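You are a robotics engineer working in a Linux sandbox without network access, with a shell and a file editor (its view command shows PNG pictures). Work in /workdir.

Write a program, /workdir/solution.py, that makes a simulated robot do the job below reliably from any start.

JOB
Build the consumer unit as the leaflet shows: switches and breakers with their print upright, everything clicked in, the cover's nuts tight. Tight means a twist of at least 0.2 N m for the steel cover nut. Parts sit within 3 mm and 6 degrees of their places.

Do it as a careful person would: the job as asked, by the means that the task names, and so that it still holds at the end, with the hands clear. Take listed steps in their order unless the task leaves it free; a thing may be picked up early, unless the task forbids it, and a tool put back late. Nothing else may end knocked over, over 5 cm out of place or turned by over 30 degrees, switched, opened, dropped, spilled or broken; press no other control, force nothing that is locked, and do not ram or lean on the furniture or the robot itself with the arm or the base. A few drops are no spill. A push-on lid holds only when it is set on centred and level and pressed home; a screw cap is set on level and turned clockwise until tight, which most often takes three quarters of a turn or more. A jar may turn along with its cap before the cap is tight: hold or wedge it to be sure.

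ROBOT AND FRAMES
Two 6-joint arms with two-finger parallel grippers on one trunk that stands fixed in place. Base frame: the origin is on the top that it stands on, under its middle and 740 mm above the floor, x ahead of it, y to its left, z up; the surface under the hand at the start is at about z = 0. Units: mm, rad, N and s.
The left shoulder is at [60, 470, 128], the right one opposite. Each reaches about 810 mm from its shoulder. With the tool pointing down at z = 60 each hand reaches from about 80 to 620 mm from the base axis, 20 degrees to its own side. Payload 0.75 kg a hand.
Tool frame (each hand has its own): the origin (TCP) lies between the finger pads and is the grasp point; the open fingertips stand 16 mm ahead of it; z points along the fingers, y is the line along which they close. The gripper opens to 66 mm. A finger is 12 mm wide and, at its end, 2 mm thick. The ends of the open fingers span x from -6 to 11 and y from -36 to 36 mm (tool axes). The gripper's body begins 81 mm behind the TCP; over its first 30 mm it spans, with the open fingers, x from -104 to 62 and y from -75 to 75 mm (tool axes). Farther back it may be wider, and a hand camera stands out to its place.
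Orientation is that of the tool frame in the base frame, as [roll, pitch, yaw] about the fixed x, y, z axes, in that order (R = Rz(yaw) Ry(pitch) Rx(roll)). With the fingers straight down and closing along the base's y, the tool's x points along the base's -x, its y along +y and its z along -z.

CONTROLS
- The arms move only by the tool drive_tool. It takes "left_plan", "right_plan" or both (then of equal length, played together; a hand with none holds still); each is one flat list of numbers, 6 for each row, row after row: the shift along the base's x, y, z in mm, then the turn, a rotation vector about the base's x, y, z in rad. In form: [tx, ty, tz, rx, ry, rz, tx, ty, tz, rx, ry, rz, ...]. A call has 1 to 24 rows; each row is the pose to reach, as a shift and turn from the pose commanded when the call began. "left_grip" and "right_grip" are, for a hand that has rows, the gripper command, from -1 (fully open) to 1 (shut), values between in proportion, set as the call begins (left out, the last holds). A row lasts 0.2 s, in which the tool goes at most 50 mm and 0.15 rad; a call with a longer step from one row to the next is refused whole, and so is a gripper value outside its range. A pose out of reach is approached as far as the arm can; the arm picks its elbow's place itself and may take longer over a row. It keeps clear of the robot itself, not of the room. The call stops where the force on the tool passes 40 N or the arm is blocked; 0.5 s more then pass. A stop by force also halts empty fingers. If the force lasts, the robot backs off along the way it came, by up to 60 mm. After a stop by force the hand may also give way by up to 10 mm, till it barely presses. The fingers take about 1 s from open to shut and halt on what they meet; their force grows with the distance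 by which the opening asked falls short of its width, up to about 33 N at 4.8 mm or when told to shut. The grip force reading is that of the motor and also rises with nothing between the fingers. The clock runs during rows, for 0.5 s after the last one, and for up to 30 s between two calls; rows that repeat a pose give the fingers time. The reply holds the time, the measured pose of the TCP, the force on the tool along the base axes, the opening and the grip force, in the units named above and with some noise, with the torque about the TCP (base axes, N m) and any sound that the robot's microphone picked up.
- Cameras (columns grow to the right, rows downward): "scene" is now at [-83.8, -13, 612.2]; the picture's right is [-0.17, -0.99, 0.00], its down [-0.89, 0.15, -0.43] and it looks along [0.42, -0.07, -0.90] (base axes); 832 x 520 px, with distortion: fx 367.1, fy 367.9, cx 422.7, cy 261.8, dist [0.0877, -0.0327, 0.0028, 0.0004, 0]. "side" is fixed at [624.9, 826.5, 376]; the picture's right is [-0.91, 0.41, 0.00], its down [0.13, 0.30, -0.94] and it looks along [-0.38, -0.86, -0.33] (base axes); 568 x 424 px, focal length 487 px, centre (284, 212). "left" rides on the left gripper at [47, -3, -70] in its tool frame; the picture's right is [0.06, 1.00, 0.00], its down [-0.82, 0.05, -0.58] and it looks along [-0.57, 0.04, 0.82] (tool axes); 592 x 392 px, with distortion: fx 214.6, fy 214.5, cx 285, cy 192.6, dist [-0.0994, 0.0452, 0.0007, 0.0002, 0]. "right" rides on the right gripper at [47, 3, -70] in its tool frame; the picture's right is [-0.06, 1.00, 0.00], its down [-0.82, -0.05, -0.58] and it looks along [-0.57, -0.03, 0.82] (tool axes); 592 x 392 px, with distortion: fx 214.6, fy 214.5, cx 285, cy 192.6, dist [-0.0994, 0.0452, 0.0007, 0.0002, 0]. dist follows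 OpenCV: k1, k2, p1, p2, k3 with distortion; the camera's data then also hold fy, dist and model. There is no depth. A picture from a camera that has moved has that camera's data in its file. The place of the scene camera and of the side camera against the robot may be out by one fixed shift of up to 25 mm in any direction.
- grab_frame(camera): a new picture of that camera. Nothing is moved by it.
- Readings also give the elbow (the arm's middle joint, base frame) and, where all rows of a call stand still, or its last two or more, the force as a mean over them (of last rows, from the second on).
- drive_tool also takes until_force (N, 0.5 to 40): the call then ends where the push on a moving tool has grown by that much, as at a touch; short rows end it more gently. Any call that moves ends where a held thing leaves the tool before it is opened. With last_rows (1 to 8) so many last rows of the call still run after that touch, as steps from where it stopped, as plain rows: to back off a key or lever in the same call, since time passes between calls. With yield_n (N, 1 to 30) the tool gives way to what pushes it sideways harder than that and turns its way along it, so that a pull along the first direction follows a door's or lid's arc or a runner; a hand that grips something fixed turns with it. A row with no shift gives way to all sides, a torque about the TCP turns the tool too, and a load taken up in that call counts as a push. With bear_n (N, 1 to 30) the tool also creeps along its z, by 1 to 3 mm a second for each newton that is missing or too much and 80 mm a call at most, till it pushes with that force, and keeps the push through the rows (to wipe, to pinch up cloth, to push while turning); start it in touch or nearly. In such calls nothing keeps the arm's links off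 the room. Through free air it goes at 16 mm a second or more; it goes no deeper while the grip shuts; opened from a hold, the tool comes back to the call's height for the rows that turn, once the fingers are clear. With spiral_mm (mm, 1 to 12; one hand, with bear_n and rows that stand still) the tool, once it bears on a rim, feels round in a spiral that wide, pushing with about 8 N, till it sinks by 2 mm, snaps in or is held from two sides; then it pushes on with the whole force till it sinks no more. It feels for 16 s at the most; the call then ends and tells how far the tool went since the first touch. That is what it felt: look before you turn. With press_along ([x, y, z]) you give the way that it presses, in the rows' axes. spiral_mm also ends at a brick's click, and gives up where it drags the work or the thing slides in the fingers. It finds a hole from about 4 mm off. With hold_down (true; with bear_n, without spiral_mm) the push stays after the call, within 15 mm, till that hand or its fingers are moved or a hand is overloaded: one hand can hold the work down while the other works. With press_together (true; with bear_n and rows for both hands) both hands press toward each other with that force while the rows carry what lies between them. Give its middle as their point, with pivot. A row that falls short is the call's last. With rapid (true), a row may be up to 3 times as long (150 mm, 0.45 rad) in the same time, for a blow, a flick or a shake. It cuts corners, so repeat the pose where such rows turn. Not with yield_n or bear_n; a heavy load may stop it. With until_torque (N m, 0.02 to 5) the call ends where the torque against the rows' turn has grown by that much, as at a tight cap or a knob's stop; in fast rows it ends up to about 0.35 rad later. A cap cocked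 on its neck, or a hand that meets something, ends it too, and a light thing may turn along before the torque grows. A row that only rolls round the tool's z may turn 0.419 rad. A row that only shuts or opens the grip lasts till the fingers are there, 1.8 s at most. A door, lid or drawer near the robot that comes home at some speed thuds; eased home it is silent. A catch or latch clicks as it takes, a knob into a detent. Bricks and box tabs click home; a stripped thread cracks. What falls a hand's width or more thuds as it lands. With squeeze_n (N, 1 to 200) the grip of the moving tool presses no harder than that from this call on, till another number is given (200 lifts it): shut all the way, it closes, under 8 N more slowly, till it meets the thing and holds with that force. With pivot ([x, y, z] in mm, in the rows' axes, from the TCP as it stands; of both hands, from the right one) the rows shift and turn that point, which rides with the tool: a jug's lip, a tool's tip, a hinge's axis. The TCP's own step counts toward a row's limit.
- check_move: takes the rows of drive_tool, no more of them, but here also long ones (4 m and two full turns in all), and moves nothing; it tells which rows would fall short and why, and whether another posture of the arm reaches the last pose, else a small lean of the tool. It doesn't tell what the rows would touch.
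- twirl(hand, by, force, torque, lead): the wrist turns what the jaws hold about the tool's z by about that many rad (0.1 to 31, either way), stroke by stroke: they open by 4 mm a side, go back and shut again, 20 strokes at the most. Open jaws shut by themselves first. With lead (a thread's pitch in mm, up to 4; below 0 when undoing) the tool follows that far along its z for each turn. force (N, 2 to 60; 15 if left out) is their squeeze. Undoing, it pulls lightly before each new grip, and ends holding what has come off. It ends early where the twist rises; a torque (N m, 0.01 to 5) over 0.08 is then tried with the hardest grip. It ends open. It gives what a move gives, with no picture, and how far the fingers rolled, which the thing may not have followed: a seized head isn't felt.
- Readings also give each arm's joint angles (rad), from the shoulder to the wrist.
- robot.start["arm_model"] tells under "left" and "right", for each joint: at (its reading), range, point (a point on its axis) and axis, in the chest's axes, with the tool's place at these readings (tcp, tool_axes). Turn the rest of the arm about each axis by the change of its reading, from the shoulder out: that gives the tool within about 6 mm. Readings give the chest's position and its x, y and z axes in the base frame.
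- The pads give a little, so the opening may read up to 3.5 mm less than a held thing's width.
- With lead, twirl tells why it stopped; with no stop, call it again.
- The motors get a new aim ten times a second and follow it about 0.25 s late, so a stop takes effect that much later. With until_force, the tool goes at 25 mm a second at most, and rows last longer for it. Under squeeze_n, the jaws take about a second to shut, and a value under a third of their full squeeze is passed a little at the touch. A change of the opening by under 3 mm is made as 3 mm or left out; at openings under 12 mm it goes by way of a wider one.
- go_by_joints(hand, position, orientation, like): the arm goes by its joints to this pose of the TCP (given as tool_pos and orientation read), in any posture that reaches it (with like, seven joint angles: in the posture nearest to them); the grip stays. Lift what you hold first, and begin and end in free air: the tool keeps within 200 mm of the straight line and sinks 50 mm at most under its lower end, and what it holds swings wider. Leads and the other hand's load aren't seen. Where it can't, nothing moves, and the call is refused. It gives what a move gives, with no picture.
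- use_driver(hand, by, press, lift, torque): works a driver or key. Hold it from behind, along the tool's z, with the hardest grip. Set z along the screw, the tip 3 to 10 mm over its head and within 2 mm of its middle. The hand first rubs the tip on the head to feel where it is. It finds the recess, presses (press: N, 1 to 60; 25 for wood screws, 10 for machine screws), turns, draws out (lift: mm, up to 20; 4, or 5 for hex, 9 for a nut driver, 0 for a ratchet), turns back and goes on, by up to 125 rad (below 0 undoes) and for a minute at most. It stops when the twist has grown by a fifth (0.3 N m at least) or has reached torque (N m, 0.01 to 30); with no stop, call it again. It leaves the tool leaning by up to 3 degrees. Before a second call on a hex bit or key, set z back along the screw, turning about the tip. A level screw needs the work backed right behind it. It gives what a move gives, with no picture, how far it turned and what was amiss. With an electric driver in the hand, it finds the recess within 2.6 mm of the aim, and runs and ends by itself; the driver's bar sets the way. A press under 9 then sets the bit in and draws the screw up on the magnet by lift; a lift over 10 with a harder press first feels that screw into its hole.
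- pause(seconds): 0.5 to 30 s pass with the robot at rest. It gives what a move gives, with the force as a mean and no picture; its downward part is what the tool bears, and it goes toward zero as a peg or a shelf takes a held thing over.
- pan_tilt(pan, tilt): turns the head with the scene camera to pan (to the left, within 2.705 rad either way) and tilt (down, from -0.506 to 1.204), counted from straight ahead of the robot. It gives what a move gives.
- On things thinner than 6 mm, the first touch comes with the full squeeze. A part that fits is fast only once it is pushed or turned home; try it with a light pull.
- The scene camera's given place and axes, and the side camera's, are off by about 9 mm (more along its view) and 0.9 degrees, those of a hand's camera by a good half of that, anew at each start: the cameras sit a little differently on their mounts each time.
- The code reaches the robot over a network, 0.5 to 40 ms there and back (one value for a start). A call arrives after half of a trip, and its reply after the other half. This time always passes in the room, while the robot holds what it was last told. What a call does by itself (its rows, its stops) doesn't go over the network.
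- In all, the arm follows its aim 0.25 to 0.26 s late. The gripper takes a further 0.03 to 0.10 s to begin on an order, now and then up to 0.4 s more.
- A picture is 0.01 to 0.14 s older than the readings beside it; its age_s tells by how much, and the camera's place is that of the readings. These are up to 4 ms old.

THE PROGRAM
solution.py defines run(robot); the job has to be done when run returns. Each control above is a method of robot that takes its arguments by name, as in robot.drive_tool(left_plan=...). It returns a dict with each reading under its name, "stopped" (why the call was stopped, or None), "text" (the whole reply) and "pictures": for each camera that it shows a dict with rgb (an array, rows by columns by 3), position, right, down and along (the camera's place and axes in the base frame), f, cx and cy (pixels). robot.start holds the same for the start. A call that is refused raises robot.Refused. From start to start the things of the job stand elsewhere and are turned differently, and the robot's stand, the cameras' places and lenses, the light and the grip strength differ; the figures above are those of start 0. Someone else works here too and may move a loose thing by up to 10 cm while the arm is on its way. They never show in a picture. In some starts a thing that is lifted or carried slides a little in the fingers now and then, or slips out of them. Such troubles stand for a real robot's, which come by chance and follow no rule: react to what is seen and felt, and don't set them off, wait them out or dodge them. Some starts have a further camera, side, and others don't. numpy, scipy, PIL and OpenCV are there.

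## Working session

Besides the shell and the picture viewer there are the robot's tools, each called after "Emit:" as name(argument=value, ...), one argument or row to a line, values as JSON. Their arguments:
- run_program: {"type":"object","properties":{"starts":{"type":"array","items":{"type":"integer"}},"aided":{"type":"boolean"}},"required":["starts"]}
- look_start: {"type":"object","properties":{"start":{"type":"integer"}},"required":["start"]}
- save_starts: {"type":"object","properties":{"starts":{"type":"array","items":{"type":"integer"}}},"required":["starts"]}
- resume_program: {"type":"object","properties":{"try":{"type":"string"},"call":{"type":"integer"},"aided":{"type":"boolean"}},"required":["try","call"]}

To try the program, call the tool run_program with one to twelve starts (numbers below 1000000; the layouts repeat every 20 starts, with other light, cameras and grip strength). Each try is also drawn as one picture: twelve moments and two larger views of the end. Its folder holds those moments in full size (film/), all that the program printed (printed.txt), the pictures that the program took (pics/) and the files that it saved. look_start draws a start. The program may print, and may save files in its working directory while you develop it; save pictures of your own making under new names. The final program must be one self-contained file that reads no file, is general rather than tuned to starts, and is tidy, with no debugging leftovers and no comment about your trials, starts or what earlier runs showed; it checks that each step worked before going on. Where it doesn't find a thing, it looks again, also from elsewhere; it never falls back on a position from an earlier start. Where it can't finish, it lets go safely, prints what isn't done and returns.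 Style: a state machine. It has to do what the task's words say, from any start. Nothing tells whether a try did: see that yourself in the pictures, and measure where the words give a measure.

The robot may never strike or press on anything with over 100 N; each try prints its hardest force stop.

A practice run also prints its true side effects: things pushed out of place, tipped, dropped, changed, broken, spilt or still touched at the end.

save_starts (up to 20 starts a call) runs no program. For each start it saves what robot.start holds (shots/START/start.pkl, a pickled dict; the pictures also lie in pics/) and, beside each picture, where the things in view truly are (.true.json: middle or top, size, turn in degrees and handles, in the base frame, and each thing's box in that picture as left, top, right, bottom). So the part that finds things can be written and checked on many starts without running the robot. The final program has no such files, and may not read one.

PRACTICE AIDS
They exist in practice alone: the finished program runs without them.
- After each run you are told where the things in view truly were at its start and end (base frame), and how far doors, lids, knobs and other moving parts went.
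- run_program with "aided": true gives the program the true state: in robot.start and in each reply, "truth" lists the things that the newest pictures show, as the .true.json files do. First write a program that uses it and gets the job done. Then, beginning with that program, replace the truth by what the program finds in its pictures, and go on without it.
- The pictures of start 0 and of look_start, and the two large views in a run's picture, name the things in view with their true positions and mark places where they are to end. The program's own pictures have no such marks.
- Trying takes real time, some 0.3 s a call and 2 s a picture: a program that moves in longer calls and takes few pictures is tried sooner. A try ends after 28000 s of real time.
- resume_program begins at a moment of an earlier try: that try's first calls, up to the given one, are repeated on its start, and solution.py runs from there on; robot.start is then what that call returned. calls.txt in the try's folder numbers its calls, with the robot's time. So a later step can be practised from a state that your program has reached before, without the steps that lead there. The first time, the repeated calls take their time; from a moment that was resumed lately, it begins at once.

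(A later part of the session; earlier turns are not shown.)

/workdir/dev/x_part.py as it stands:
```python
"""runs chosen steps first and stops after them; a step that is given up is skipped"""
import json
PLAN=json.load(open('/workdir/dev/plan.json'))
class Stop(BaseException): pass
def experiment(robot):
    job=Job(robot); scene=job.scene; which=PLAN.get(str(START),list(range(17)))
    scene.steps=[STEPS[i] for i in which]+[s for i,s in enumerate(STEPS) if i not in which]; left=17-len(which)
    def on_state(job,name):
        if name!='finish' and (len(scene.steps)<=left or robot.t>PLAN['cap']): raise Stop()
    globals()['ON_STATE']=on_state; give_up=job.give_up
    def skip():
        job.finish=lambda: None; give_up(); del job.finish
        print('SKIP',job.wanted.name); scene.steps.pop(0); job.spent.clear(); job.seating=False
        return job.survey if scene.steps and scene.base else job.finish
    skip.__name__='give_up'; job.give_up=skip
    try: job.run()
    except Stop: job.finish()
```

View /workdir/tmp/a.png

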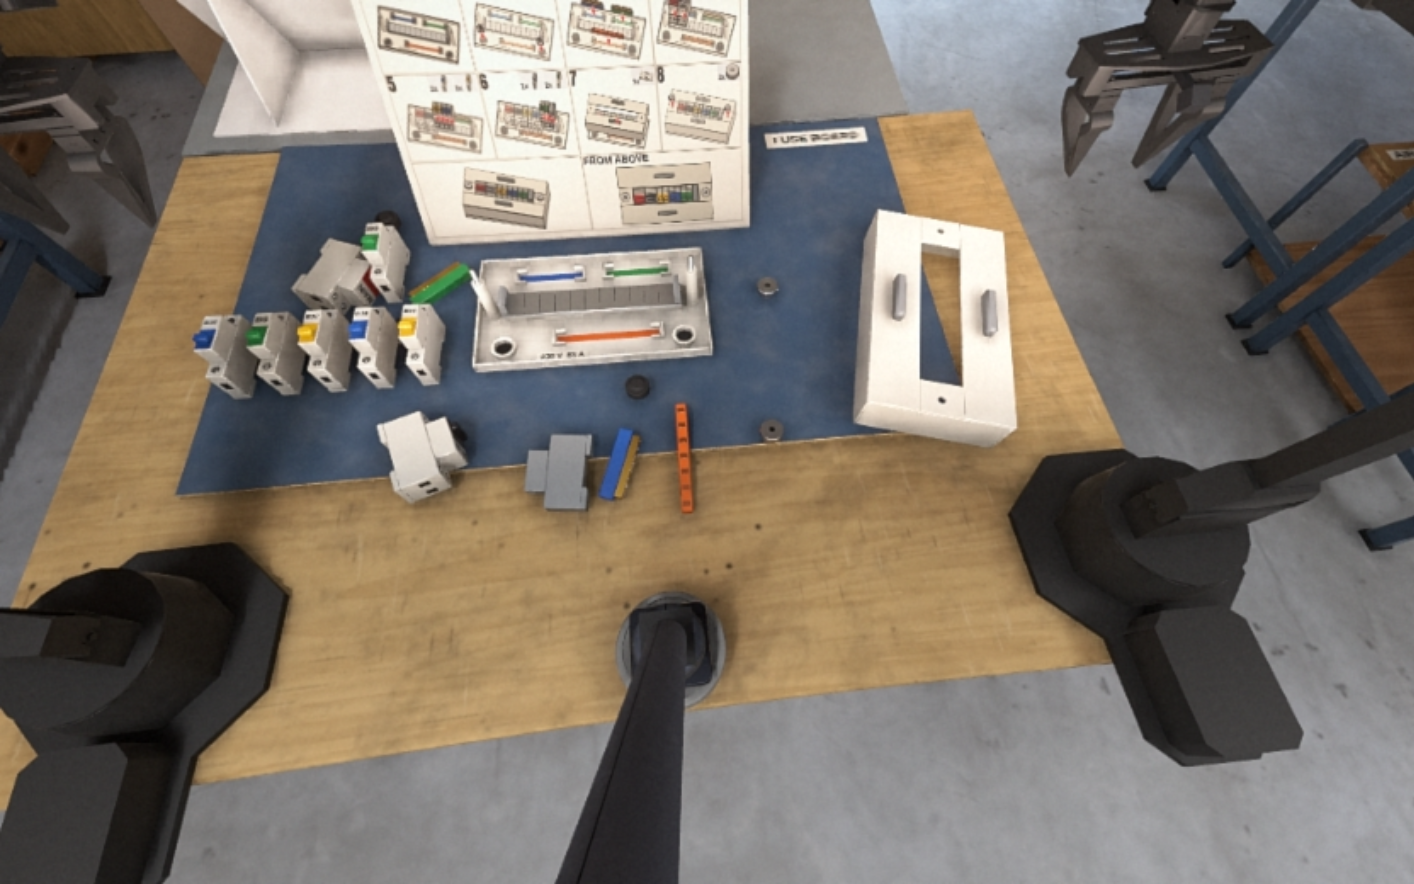

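```bash
cd /workdir; cat dev/plan.json; cat solution.py; for r in runs/023_*; do echo $r snaps $(grep -c "heard: snap" $r/out.txt) pops $(grep -c "pop" $r/out.txt); done; cp -r src tmp/src_v24
```

```text
{"cap":2150}
import sys
sys.path.insert(0, '/workdir/dev')
import devrun
def run(robot):
    devrun.main(robot, '/workdir/dev/x_part.py', 13000)
runs/023_start100 snaps 13 pops 0
runs/023_start101 snaps 13 pops 1
runs/023_start102 snaps 14 pops 1
runs/023_start103 snaps 13 pops 0
runs/023_start104 snaps 13 pops 1
runs/023_start105 snaps 13 pops 0
runs/023_start106 snaps 13 pops 0
runs/023_start107 snaps 13 pops 2
runs/023_start108 snaps 13 pops 0
runs/023_start109 snaps 13 pops 0
runs/023_start110 snaps 13 pops 0
runs/023_start111 snaps 13 pops 0
```

Emit:
run_program(
  starts=[112,113,114,115,116,117,118,119,121,124,127,129],
  aided=true,
)

```text
start 112: the program ran to its end; ended at 1460 s after 987 calls; force stops 2, the hardest at 44 N; side effects: none; picture: runs/024_start112/film.png
truly, at the start (base frame, mm): consumer unit base middle [417.0, 63.0, 52.0], turned -91.0 degrees; orange busbar middle [200.0, -28.0, 15.0], turned 178.0 degrees; white front cover middle [335.0, -340.0, 42.0], turned 165.0 degrees; cable grommet middle [294.0, 17.0, 20.0], turned -95.0 degrees; cable grommet middle [580.0, 324.0, 20.0], turned 99.0 degrees; blue neutral bar middle [200.0, 42.0, 13.0], turned -21.0 degrees; green earth bar middle [473.0, 253.0, 15.0], turned 130.0 degrees; red main switch middle [479.0, 356.0, 27.0], turned -125.0 degrees; black trip switch middle [233.0, 240.0, 27.0], turned -177.0 degrees; yellow breaker middle [372.0, 354.0, 46.0], turned -91.0 degrees; yellow breaker middle [370.0, 254.0, 46.0], turned -91.0 degrees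; blue breaker middle [373.0, 454.0, 46.0], turned -91.0 degrees; blue breaker middle [371.0, 304.0, 46.0], turned -91.0 degrees; green breaker middle [373.0, 404.0, 46.0], turned -91.0 degrees; green breaker middle [496.0, 307.0, 46.0], turned -91.0 degrees; grey blanking module middle [198.0, 108.0, 15.0], turned 179.0 degrees
truly, at the end (base frame, mm): consumer unit base middle [416.0, 63.0, 52.0], turned -91.0 degrees; orange busbar middle [375.0, 48.0, 20.0], turned -91.0 degrees; white front cover middle [415.0, 62.0, 59.0], turned 89.0 degrees; cable grommet middle [363.0, -44.0, 25.0], turned -120.0 degrees; cable grommet middle [366.0, 172.0, 25.0], turned 66.0 degrees; blue neutral bar middle [473.0, 117.0, 26.0], turned 89.0 degrees; green earth bar middle [472.0, 7.0, 26.0], turned -90.0 degrees; red main switch middle [417.0, 144.0, 65.0], turned -90.0 degrees; black trip switch middle [417.0, 108.0, 65.0], turned -91.0 degrees; yellow breaker middle [417.0, 81.0, 65.0], turned -91.0 degrees; yellow breaker middle [416.0, 63.0, 65.0], turned -91.0 degrees; blue breaker middle [416.0, 45.0, 65.0], turned -91.0 degrees; blue breaker middle [416.0, 27.0, 65.0], turned -91.0 degrees; green breaker middle [416.0, 9.0, 65.0], turned -91.0 degrees; green breaker middle [416.0, -9.0, 65.0], turned -91.0 degrees; grey blanking module middle [415.0, -27.0, 61.0], turned 89.0 degrees

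start 113: the program ran to its end; ended at 1674 s after 1081 calls; force stops 1, the hardest at 41 N; side effects: none; picture: runs/024_start113/film.png
truly, at the start (base frame, mm): consumer unit base middle [412.0, -82.0, 52.0], turned -89.0 degrees; orange busbar middle [316.0, -316.0, 16.0], turned -11.0 degrees; white front cover middle [351.0, -463.0, 43.0], turned -10.0 degrees; cable grommet middle [195.0, 11.0, 14.0], turned 112.0 degrees; cable grommet middle [498.0, 104.0, 20.0], turned -150.0 degrees; blue neutral bar middle [204.0, -47.0, 15.0], turned -28.0 degrees; green earth bar middle [289.0, 86.0, 15.0], turned -89.0 degrees; red main switch middle [524.0, 367.0, 24.0], turned 91.0 degrees; black trip switch middle [543.0, 253.0, 27.0], turned 107.0 degrees; yellow breaker middle [356.0, 207.0, 46.0], turned -89.0 degrees; yellow breaker middle [358.0, 107.0, 46.0], turned -89.0 degrees; blue breaker middle [353.0, 307.0, 46.0], turned -89.0 degrees; blue breaker middle [357.0, 157.0, 46.0], turned -89.0 degrees; green breaker middle [355.0, 257.0, 46.0], turned -89.0 degrees; green breaker middle [482.0, 165.0, 46.0], turned -89.0 degrees; grey blanking module middle [430.0, -262.0, 18.0], turned 130.0 degrees
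truly, at the end (base frame, mm): consumer unit base middle [410.0, -82.0, 52.0], turned -90.0 degrees; orange busbar middle [368.0, -98.0, 20.0], turned -90.0 degrees; white front cover middle [409.0, -83.0, 59.0], turned 90.0 degrees; cable grommet middle [359.0, -190.0, 25.0], turned -121.0 degrees; cable grommet middle [357.0, 26.0, 25.0], turned -161.0 degrees; blue neutral bar middle [465.0, -26.0, 26.0], turned 90.0 degrees; green earth bar middle [466.0, -136.0, 26.0], turned -89.0 degrees; red main switch middle [409.0, -1.0, 65.0], turned -90.0 degrees; black trip switch middle [409.0, -37.0, 65.0], turned -89.0 degrees; yellow breaker middle [410.0, -64.0, 65.0], turned -90.0 degrees; yellow breaker middle [410.0, -82.0, 65.0], turned -89.0 degrees; blue breaker middle [410.0, -100.0, 65.0], turned -90.0 degrees; blue breaker middle [410.0, -118.0, 65.0], turned -90.0 degrees; green breaker middle [410.0, -136.0, 65.0], turned -90.0 degrees; green breaker middle [410.0, -154.0, 65.0], turned -90.0 degrees; grey blanking module middle [410.0, -173.0, 61.0], turned 90.0 degrees

start 114: the program ran to its end; ended at 1536 s after 1008 calls; force stops 1, the hardest at 40 N; side effects: none; picture: runs/024_start114/film.png
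truly, at the start (base frame, mm): consumer unit base middle [403.0, -15.0, 52.0], turned -90.0 degrees; orange busbar middle [191.0, -122.0, 15.0], turned 118.0 degrees; white front cover middle [457.0, -388.0, 43.0], turned -84.0 degrees; cable grommet middle [201.0, 334.0, 20.0], turned -78.0 degrees; cable grommet middle [408.0, 444.0, 11.0], turned -95.0 degrees; blue neutral bar middle [190.0, 32.0, 12.0], turned -110.0 degrees; green earth bar middle [214.0, 152.0, 15.0], turned -51.0 degrees; red main switch middle [512.0, 317.0, 27.0], turned -41.0 degrees; black trip switch middle [504.0, 411.0, 27.0], turned 88.0 degrees; yellow breaker middle [354.0, 275.0, 46.0], turned -90.0 degrees; yellow breaker middle [354.0, 175.0, 46.0], turned -90.0 degrees; blue breaker middle [354.0, 375.0, 46.0], turned -90.0 degrees; blue breaker middle [354.0, 225.0, 46.0], turned -90.0 degrees; green breaker middle [354.0, 325.0, 46.0], turned -90.0 degrees; green breaker middle [479.0, 230.0, 46.0], turned -90.0 degrees; grey blanking module middle [218.0, -208.0, 18.0], turned -125.0 degrees
truly, at the end (base frame, mm): consumer unit base middle [403.0, -15.0, 52.0], turned -90.0 degrees; orange busbar middle [361.0, -31.0, 20.0], turned 90.0 degrees; white front cover middle [402.0, -16.0, 59.0], turned -90.0 degrees; cable grommet middle [350.0, -123.0, 25.0], turned -151.0 degrees; cable grommet middle [351.0, 93.0, 25.0], turned 167.0 degrees; blue neutral bar middle [459.0, 40.0, 26.0], turned 90.0 degrees; green earth bar middle [458.0, -70.0, 26.0], turned -90.0 degrees; red main switch middle [403.0, 66.0, 65.0], turned -90.0 degrees; black trip switch middle [403.0, 30.0, 65.0], turned -90.0 degrees; yellow breaker middle [403.0, 3.0, 65.0], turned -90.0 degrees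; yellow breaker middle [403.0, -15.0, 65.0], turned -90.0 degrees; blue breaker middle [403.0, -33.0, 65.0], turned -90.0 degrees; blue breaker middle [403.0, -51.0, 65.0], turned -90.0 degrees; green breaker middle [402.0, -69.0, 65.0], turned -90.0 degrees; green breaker middle [402.0, -87.0, 65.0], turned -90.0 degrees; grey blanking module middle [402.0, -105.0, 61.0], turned 90.0 degrees

start 115: the program ran to its end; ended at 1706 s after 1126 calls; force stops 0; side effects: none; picture: runs/024_start115/film.png
truly, at the start (base frame, mm): consumer unit base middle [406.0, -87.0, 52.0], turned -88.0 degrees; orange busbar middle [301.0, -61.0, 16.0], turned 87.0 degrees; white front cover middle [413.0, -494.0, 43.0], turned -167.0 degrees; cable grommet middle [156.0, -98.0, 11.0], turned 19.0 degrees; cable grommet middle [242.0, 299.0, 20.0], turned -85.0 degrees; blue neutral bar middle [216.0, -12.0, 15.0], turned -16.0 degrees; green earth bar middle [199.0, 159.0, 15.0], turned -32.0 degrees; red main switch middle [512.0, 283.0, 27.0], turned -50.0 degrees; black trip switch middle [204.0, 83.0, 27.0], turned 160.0 degrees; yellow breaker middle [344.0, 200.0, 46.0], turned -88.0 degrees; yellow breaker middle [348.0, 100.0, 46.0], turned -88.0 degrees; blue breaker middle [340.0, 300.0, 46.0], turned -88.0 degrees; blue breaker middle [346.0, 150.0, 46.0], turned -88.0 degrees; green breaker middle [342.0, 250.0, 46.0], turned -88.0 degrees; green breaker middle [471.0, 160.0, 46.0], turned -88.0 degrees; grey blanking module middle [193.0, -242.0, 16.0], turned -178.0 degrees
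truly, at the end (base frame, mm): consumer unit base middle [405.0, -87.0, 52.0], turned -88.0 degrees; orange busbar middle [363.0, -105.0, 20.0], turned 92.0 degrees; white front cover middle [405.0, -89.0, 59.0], turned 92.0 degrees; cable grommet middle [357.0, -197.0, 25.0], turned 177.0 degrees; cable grommet middle [349.0, 19.0, 25.0], turned -56.0 degrees; blue neutral bar middle [459.0, -30.0, 26.0], turned -88.0 degrees; green earth bar middle [463.0, -140.0, 26.0], turned -87.0 degrees; red main switch middle [402.0, -6.0, 65.0], turned -87.0 degrees; black trip switch middle [403.0, -42.0, 65.0], turned -88.0 degrees; yellow breaker middle [404.0, -69.0, 65.0], turned -88.0 degrees; yellow breaker middle [405.0, -87.0, 65.0], turned -88.0 degrees; blue breaker middle [406.0, -105.0, 65.0], turned -88.0 degrees; blue breaker middle [406.0, -123.0, 65.0], turned -88.0 degrees; green breaker middle [407.0, -141.0, 65.0], turned -88.0 degrees; green breaker middle [408.0, -159.0, 65.0], turned -88.0 degrees; grey blanking module middle [409.0, -177.0, 61.0], turned -88.0 degrees

start 116: the program ran to its end; ended at 1917 s after 1247 calls; force stops 5, the hardest at 43 N; side effects: none; picture: runs/024_start116/film.png
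truly, at the start (base frame, mm): consumer unit base middle [396.0, -42.0, 52.0], turned -91.0 degrees; orange busbar middle [225.0, -154.0, 16.0], turned -179.0 degrees; white front cover middle [315.0, -352.0, 43.0], turned 173.0 degrees; cable grommet middle [273.0, 374.0, 20.0], turned 34.0 degrees; cable grommet middle [235.0, 215.0, 20.0], turned -134.0 degrees; blue neutral bar middle [205.0, 76.0, 15.0], turned -101.0 degrees; green earth bar middle [257.0, -10.0, 22.0], turned -91.0 degrees; red main switch middle [568.0, 342.0, 27.0], turned 4.0 degrees; black trip switch middle [186.0, 300.0, 25.0], turned 179.0 degrees; yellow breaker middle [350.0, 249.0, 46.0], turned -91.0 degrees; yellow breaker middle [349.0, 149.0, 46.0], turned -91.0 degrees; blue breaker middle [351.0, 349.0, 46.0], turned -91.0 degrees; blue breaker middle [349.0, 199.0, 46.0], turned -91.0 degrees; green breaker middle [351.0, 299.0, 46.0], turned -91.0 degrees; green breaker middle [474.0, 202.0, 46.0], turned -91.0 degrees; grey blanking module middle [394.0, -227.0, 42.0], turned -91.0 degrees
truly, at the end (base frame, mm): consumer unit base middle [392.0, -47.0, 52.0], turned -91.0 degrees; orange busbar middle [349.0, -62.0, 20.0], turned 89.0 degrees; white front cover middle [392.0, -48.0, 59.0], turned 89.0 degrees; cable grommet middle [342.0, 62.0, 25.0], turned -39.0 degrees; cable grommet middle [337.0, -154.0, 25.0], turned 167.0 degrees; blue neutral bar middle [449.0, 7.0, 26.0], turned -91.0 degrees; green earth bar middle [446.0, -103.0, 26.0], turned -91.0 degrees; red main switch middle [394.0, 34.0, 65.0], turned -91.0 degrees; black trip switch middle [393.0, -2.0, 65.0], turned -91.0 degrees; yellow breaker middle [392.0, -47.0, 65.0], turned -91.0 degrees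; yellow breaker middle [392.0, -29.0, 65.0], turned -91.0 degrees; blue breaker middle [109.0, 91.0, 9.0], turned 103.0 degrees; blue breaker middle [391.0, -83.0, 65.0], turned -91.0 degrees; green breaker middle [390.0, -101.0, 65.0], turned -92.0 degrees; green breaker middle [390.0, -119.0, 65.0], turned -91.0 degrees; grey blanking module middle [390.0, -137.0, 61.0], turned -91.0 degrees

start 117: the program ran to its end; ended at 1606 s after 1046 calls; force stops 0; side effects: none; picture: runs/024_start117/film.png
truly, at the start (base frame, mm): consumer unit base middle [422.0, 9.0, 52.0], turned -90.0 degrees; orange busbar middle [282.0, -81.0, 16.0], turned -90.0 degrees; white front cover middle [317.0, -345.0, 43.0], turned 163.0 degrees; cable grommet middle [539.0, 398.0, 20.0], turned 117.0 degrees; cable grommet middle [450.0, 402.0, 20.0], turned 61.0 degrees; blue neutral bar middle [226.0, 124.0, 15.0], turned 81.0 degrees; green earth bar middle [208.0, -169.0, 13.0], turned -61.0 degrees; red main switch middle [214.0, 324.0, 27.0], turned -180.0 degrees; black trip switch middle [503.0, 333.0, 27.0], turned -100.0 degrees; yellow breaker middle [371.0, 299.0, 46.0], turned -90.0 degrees; yellow breaker middle [371.0, 199.0, 46.0], turned -90.0 degrees; blue breaker middle [370.0, 399.0, 46.0], turned -90.0 degrees; blue breaker middle [371.0, 249.0, 46.0], turned -90.0 degrees; green breaker middle [370.0, 349.0, 46.0], turned -90.0 degrees; green breaker middle [496.0, 254.0, 46.0], turned -90.0 degrees; grey blanking module middle [502.0, -196.0, 18.0], turned 167.0 degrees
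truly, at the end (base frame, mm): consumer unit base middle [421.0, 9.0, 52.0], turned -90.0 degrees; orange busbar middle [378.0, -7.0, 20.0], turned -90.0 degrees; white front cover middle [419.0, 8.0, 59.0], turned -90.0 degrees; cable grommet middle [369.0, -99.0, 25.0], turned 11.0 degrees; cable grommet middle [368.0, 117.0, 25.0], turned 66.0 degrees; blue neutral bar middle [476.0, 64.0, 26.0], turned 90.0 degrees; green earth bar middle [477.0, -46.0, 26.0], turned -90.0 degrees; red main switch middle [420.0, 90.0, 65.0], turned -90.0 degrees; black trip switch middle [420.0, 54.0, 65.0], turned -89.0 degrees; yellow breaker middle [421.0, 27.0, 65.0], turned -90.0 degrees; yellow breaker middle [421.0, 9.0, 65.0], turned -90.0 degrees; blue breaker middle [421.0, -9.0, 65.0], turned -89.0 degrees; blue breaker middle [421.0, -27.0, 65.0], turned -89.0 degrees; green breaker middle [421.0, -45.0, 65.0], turned -90.0 degrees; green breaker middle [421.0, -63.0, 65.0], turned -90.0 degrees; grey blanking module middle [421.0, -81.0, 61.0], turned -90.0 degrees

start 118: the program ran to its end; ended at 1586 s after 1054 calls; force stops 2, the hardest at 43 N; side effects: none; picture: runs/024_start118/film.png
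truly, at the start (base frame, mm): consumer unit base middle [408.0, -60.0, 52.0], turned -92.0 degrees; orange busbar middle [261.0, -167.0, 16.0], turned -96.0 degrees; white front cover middle [374.0, -384.0, 43.0], turned -2.0 degrees; cable grommet middle [197.0, 58.0, 13.0], turned -99.0 degrees; cable grommet middle [477.0, 114.0, 20.0], turned 98.0 degrees; blue neutral bar middle [253.0, -5.0, 15.0], turned -155.0 degrees; green earth bar middle [212.0, -151.0, 15.0], turned 77.0 degrees; red main switch middle [542.0, 347.0, 27.0], turned 50.0 degrees; black trip switch middle [495.0, 241.0, 46.0], turned -92.0 degrees; yellow breaker middle [370.0, 232.0, 46.0], turned -92.0 degrees; yellow breaker middle [366.0, 132.0, 46.0], turned -92.0 degrees; blue breaker middle [374.0, 332.0, 46.0], turned -92.0 degrees; blue breaker middle [368.0, 182.0, 46.0], turned -92.0 degrees; green breaker middle [372.0, 282.0, 46.0], turned -92.0 degrees; green breaker middle [493.0, 182.0, 46.0], turned -92.0 degrees; grey blanking module middle [400.0, -245.0, 42.0], turned -92.0 degrees
truly, at the end (base frame, mm): consumer unit base middle [407.0, -60.0, 52.0], turned -92.0 degrees; orange busbar middle [365.0, -75.0, 20.0], turned -92.0 degrees; white front cover middle [406.0, -61.0, 59.0], turned 87.0 degrees; cable grommet middle [351.0, -166.0, 25.0], turned -118.0 degrees; cable grommet middle [359.0, 50.0, 25.0], turned 123.0 degrees; blue neutral bar middle [465.0, -8.0, 26.0], turned -92.0 degrees; green earth bar middle [461.0, -118.0, 26.0], turned -93.0 degrees; red main switch middle [410.0, 21.0, 65.0], turned -92.0 degrees; black trip switch middle [409.0, -15.0, 65.0], turned -92.0 degrees; yellow breaker middle [408.0, -42.0, 65.0], turned -92.0 degrees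; yellow breaker middle [407.0, -60.0, 65.0], turned -92.0 degrees; blue breaker middle [406.0, -78.0, 65.0], turned -93.0 degrees; blue breaker middle [406.0, -96.0, 65.0], turned -93.0 degrees; green breaker middle [405.0, -114.0, 65.0], turned -93.0 degrees; green breaker middle [404.0, -132.0, 65.0], turned -93.0 degrees; grey blanking module middle [403.0, -150.0, 61.0], turned -92.0 degrees

start 119: the program ran to its end; ended at 1885 s after 1185 calls; force stops 1, the hardest at 42 N; side effects: none; picture: runs/024_start119/film.png
truly, at the start (base frame, mm): consumer unit base middle [416.0, -66.0, 52.0], turned -90.0 degrees; orange busbar middle [243.0, 133.0, 16.0], turned -97.0 degrees; white front cover middle [431.0, -414.0, 43.0], turned 179.0 degrees; cable grommet middle [302.0, 39.0, 20.0], turned 84.0 degrees; cable grommet middle [566.0, 338.0, 20.0], turned 59.0 degrees; blue neutral bar middle [218.0, -90.0, 15.0], turned 108.0 degrees; green earth bar middle [232.0, 12.0, 15.0], turned -113.0 degrees; red main switch middle [285.0, 364.0, 27.0], turned 87.0 degrees; black trip switch middle [199.0, 243.0, 25.0], turned 180.0 degrees; yellow breaker middle [367.0, 224.0, 46.0], turned -90.0 degrees; yellow breaker middle [366.0, 124.0, 46.0], turned -90.0 degrees; blue breaker middle [367.0, 324.0, 46.0], turned -90.0 degrees; blue breaker middle [367.0, 174.0, 46.0], turned -90.0 degrees; green breaker middle [367.0, 274.0, 46.0], turned -90.0 degrees; green breaker middle [492.0, 179.0, 46.0], turned -90.0 degrees; grey blanking module middle [377.0, -272.0, 18.0], turned -123.0 degrees
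truly, at the end (base frame, mm): consumer unit base middle [416.0, -66.0, 52.0], turned -90.0 degrees; orange busbar middle [373.0, -82.0, 20.0], turned -90.0 degrees; white front cover middle [415.0, -66.0, 59.0], turned -90.0 degrees; cable grommet middle [363.0, -173.0, 25.0], turned 58.0 degrees; cable grommet middle [364.0, 43.0, 25.0], turned 38.0 degrees; blue neutral bar middle [472.0, -11.0, 26.0], turned 90.0 degrees; green earth bar middle [472.0, -121.0, 26.0], turned -90.0 degrees; red main switch middle [416.0, 15.0, 65.0], turned -90.0 degrees; black trip switch middle [416.0, -21.0, 65.0], turned -90.0 degrees; yellow breaker middle [416.0, -48.0, 65.0], turned -90.0 degrees; yellow breaker middle [416.0, -66.0, 65.0], turned -90.0 degrees; blue breaker middle [416.0, -84.0, 65.0], turned -90.0 degrees; blue breaker middle [416.0, -102.0, 65.0], turned -90.0 degrees; green breaker middle [416.0, -120.0, 65.0], turned -90.0 degrees; green breaker middle [415.0, -138.0, 65.0], turned -90.0 degrees; grey blanking module middle [415.0, -156.0, 61.0], turned -90.0 degrees

start 121: the program ran to its end; ended at 1651 s after 1078 calls; force stops 0; side effects: none; picture: runs/024_start121/film.png
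truly, at the start (base frame, mm): consumer unit base middle [409.0, -60.0, 52.0], turned -91.0 degrees; orange busbar middle [255.0, -33.0, 16.0], turned -35.0 degrees; white front cover middle [328.0, -436.0, 43.0], turned -135.0 degrees; cable grommet middle [578.0, 180.0, 20.0], turned -42.0 degrees; cable grommet middle [242.0, 238.0, 20.0], turned -144.0 degrees; blue neutral bar middle [196.0, 66.0, 13.0], turned 156.0 degrees; green earth bar middle [202.0, -194.0, 15.0], turned -107.0 degrees; red main switch middle [565.0, 261.0, 27.0], turned 90.0 degrees; black trip switch middle [288.0, 385.0, 25.0], turned 89.0 degrees; yellow breaker middle [363.0, 231.0, 46.0], turned -91.0 degrees; yellow breaker middle [362.0, 131.0, 46.0], turned -91.0 degrees; blue breaker middle [365.0, 331.0, 46.0], turned -91.0 degrees; blue breaker middle [362.0, 181.0, 46.0], turned -91.0 degrees; green breaker middle [364.0, 281.0, 46.0], turned -91.0 degrees; green breaker middle [487.0, 184.0, 46.0], turned -91.0 degrees; grey blanking module middle [406.0, -245.0, 42.0], turned -91.0 degrees
truly, at the end (base frame, mm): consumer unit base middle [408.0, -60.0, 52.0], turned -91.0 degrees; orange busbar middle [366.0, -75.0, 20.0], turned -91.0 degrees; white front cover middle [407.0, -60.0, 59.0], turned 89.0 degrees; cable grommet middle [358.0, 49.0, 25.0], turned -155.0 degrees; blue neutral bar middle [465.0, -6.0, 26.0], turned -91.0 degrees; green earth bar middle [463.0, -116.0, 26.0], turned -91.0 degrees; red main switch middle [409.0, 21.0, 65.0], turned -90.0 degrees; black trip switch middle [409.0, -15.0, 65.0], turned -91.0 degrees; yellow breaker middle [408.0, -42.0, 65.0], turned -91.0 degrees; yellow breaker middle [408.0, -60.0, 65.0], turned -91.0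 degrees; blue breaker middle [408.0, -78.0, 65.0], turned -91.0 degrees; blue breaker middle [407.0, -96.0, 65.0], turned -91.0 degrees; green breaker middle [407.0, -114.0, 65.0], turned -91.0 degrees; green breaker middle [407.0, -132.0, 65.0], turned -91.0 degrees; grey blanking module middle [407.0, -150.0, 61.0], turned -90.0 degrees; steel cover nut middle [406.0, -182.0, 84.0], turned -108.0 degrees

start 124: the program ran to its end; ended at 1616 s after 1046 calls; force stops 3, the hardest at 40 N; side effects: none; picture: runs/024_start124/film.png
truly, at the start (base frame, mm): consumer unit base middle [363.0, 52.0, 52.0], turned -91.0 degrees; orange busbar middle [222.0, -37.0, 16.0], turned -91.0 degrees; white front cover middle [360.0, -348.0, 43.0], turned -104.0 degrees; cable grommet middle [190.0, 225.0, 20.0], turned 33.0 degrees; cable grommet middle [137.0, 165.0, 14.0], turned -83.0 degrees; blue neutral bar middle [151.0, -21.0, 14.0], turned 44.0 degrees; green earth bar middle [168.0, 63.0, 15.0], turned 175.0 degrees; red main switch middle [505.0, 491.0, 25.0], turned 89.0 degrees; black trip switch middle [422.0, 482.0, 27.0], turned 87.0 degrees; yellow breaker middle [317.0, 342.0, 46.0], turned -91.0 degrees; yellow breaker middle [316.0, 242.0, 46.0], turned -91.0 degrees; blue breaker middle [318.0, 442.0, 46.0], turned -91.0 degrees; blue breaker middle [316.0, 292.0, 46.0], turned -91.0 degrees; green breaker middle [318.0, 392.0, 46.0], turned -91.0 degrees; green breaker middle [442.0, 296.0, 46.0], turned -91.0 degrees; grey blanking module middle [393.0, -150.0, 18.0], turned -110.0 degrees
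truly, at the end (base frame, mm): consumer unit base middle [363.0, 52.0, 52.0], turned -91.0 degrees; orange busbar middle [321.0, 36.0, 20.0], turned -91.0 degrees; white front cover middle [362.0, 51.0, 59.0], turned 89.0 degrees; cable grommet middle [312.0, 160.0, 25.0], turned 70.0 degrees; cable grommet middle [309.0, -56.0, 25.0], turned 49.0 degrees; blue neutral bar middle [419.0, 106.0, 26.0], turned -90.0 degrees; green earth bar middle [418.0, -4.0, 26.0], turned 90.0 degrees; red main switch middle [364.0, 133.0, 65.0], turned -90.0 degrees; black trip switch middle [363.0, 97.0, 65.0], turned -91.0 degrees; yellow breaker middle [363.0, 70.0, 65.0], turned -91.0 degrees; yellow breaker middle [363.0, 52.0, 65.0], turned -91.0 degrees; blue breaker middle [363.0, 34.0, 65.0], turned -91.0 degrees; blue breaker middle [362.0, 16.0, 65.0], turned -91.0 degrees; green breaker middle [362.0, -2.0, 65.0], turned -91.0 degrees; green breaker middle [362.0, -20.0, 65.0], turned -91.0 degrees; grey blanking module middle [362.0, -38.0, 61.0], turned 89.0 degrees

start 127: the program ran to its end; ended at 1392 s after 955 calls; force stops 1, the hardest at 45 N; side effects: none; picture: runs/024_start127/film.png
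truly, at the start (base frame, mm): consumer unit base middle [409.0, 27.0, 52.0], turned -90.0 degrees; orange busbar middle [269.0, -64.0, 16.0], turned -90.0 degrees; white front cover middle [305.0, -345.0, 43.0], turned 165.0 degrees; cable grommet middle [260.0, 53.0, 20.0], turned 117.0 degrees; cable grommet middle [206.0, 94.0, 20.0], turned 97.0 degrees; blue neutral bar middle [263.0, 356.0, 15.0], turned -97.0 degrees; green earth bar middle [229.0, -24.0, 15.0], turned -86.0 degrees; red main switch middle [567.0, 407.0, 27.0], turned 101.0 degrees; black trip switch middle [481.0, 332.0, 46.0], turned -90.0 degrees; yellow breaker middle [356.0, 316.0, 46.0], turned -90.0 degrees; yellow breaker middle [357.0, 216.0, 46.0], turned -90.0 degrees; blue breaker middle [356.0, 416.0, 46.0], turned -90.0 degrees; blue breaker middle [357.0, 266.0, 46.0], turned -90.0 degrees; green breaker middle [356.0, 366.0, 46.0], turned -90.0 degrees; green breaker middle [482.0, 272.0, 46.0], turned -90.0 degrees; grey blanking module middle [500.0, -222.0, 18.0], turned 26.0 degrees
truly, at the end (base frame, mm): consumer unit base middle [407.0, 26.0, 52.0], turned -90.0 degrees; orange busbar middle [365.0, 11.0, 20.0], turned -90.0 degrees; white front cover middle [405.0, 27.0, 59.0], turned 90.0 degrees; cable grommet middle [354.0, -82.0, 25.0], turned 89.0 degrees; cable grommet middle [355.0, 134.0, 25.0], turned 132.0 degrees; blue neutral bar middle [463.0, 81.0, 26.0], turned 90.0 degrees; green earth bar middle [462.0, -29.0, 26.0], turned -90.0 degrees; red main switch middle [407.0, 107.0, 65.0], turned -90.0 degrees; black trip switch middle [407.0, 71.0, 65.0], turned -90.0 degrees; yellow breaker middle [407.0, 44.0, 65.0], turned -91.0 degrees; yellow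 breaker middle [407.0, 26.0, 65.0], turned -91.0 degrees; blue breaker middle [407.0, 8.0, 65.0], turned -91.0 degrees; blue breaker middle [406.0, -10.0, 65.0], turned -90.0 degrees; green breaker middle [406.0, -28.0, 65.0], turned -90.0 degrees; green breaker middle [406.0, -46.0, 65.0], turned -90.0 degrees; grey blanking module middle [406.0, -64.0, 61.0], turned -90.0 degrees

start 129: the program ran to its end; ended at 1666 s after 1103 calls; force stops 0; side effects: none; picture: runs/024_start129/film.png
truly, at the start (base frame, mm): consumer unit base middle [424.0, -55.0, 52.0], turned -90.0 degrees; orange busbar middle [231.0, -89.0, 16.0], turned -65.0 degrees; white front cover middle [445.0, -445.0, 43.0], turned -24.0 degrees; cable grommet middle [314.0, 393.0, 14.0], turned -3.0 degrees; cable grommet middle [260.0, 254.0, 20.0], turned -63.0 degrees; blue neutral bar middle [196.0, 139.0, 6.0], turned 96.0 degrees; green earth bar middle [317.0, -76.0, 15.0], turned -88.0 degrees; red main switch middle [570.0, 333.0, 27.0], turned -167.0 degrees; black trip switch middle [476.0, 399.0, 23.0], turned 90.0 degrees; yellow breaker middle [374.0, 235.0, 46.0], turned -90.0 degrees; yellow breaker middle [374.0, 135.0, 46.0], turned -90.0 degrees; blue breaker middle [374.0, 335.0, 46.0], turned -90.0 degrees; blue breaker middle [374.0, 185.0, 46.0], turned -90.0 degrees; green breaker middle [374.0, 285.0, 46.0], turned -90.0 degrees; green breaker middle [499.0, 190.0, 46.0], turned -90.0 degrees; grey blanking module middle [433.0, -252.0, 18.0], turned 89.0 degrees
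truly, at the end (base frame, mm): consumer unit base middle [423.0, -56.0, 52.0], turned -90.0 degrees; orange busbar middle [381.0, -72.0, 20.0], turned -90.0 degrees; white front cover middle [423.0, -56.0, 59.0], turned 89.0 degrees; cable grommet middle [372.0, 52.0, 25.0], turned -159.0 degrees; cable grommet middle [370.0, -164.0, 25.0], turned 175.0 degrees; blue neutral bar middle [479.0, -1.0, 26.0], turned 90.0 degrees; green earth bar middle [479.0, -111.0, 26.0], turned -90.0 degrees; red main switch middle [423.0, 25.0, 65.0], turned -90.0 degrees; black trip switch middle [423.0, -11.0, 65.0], turned -90.0 degrees; yellow breaker middle [423.0, -38.0, 65.0], turned -90.0 degrees; yellow breaker middle [423.0, -56.0, 65.0], turned -90.0 degrees; blue breaker middle [423.0, -74.0, 65.0], turned -90.0 degrees; blue breaker middle [423.0, -92.0, 65.0], turned -90.0 degrees; green breaker middle [423.0, -110.0, 65.0], turned -91.0 degrees; green breaker middle [423.0, -128.0, 65.0], turned -91.0 degrees; grey blanking module middle [422.0, -146.0, 61.0], turned -91.0 degrees
```

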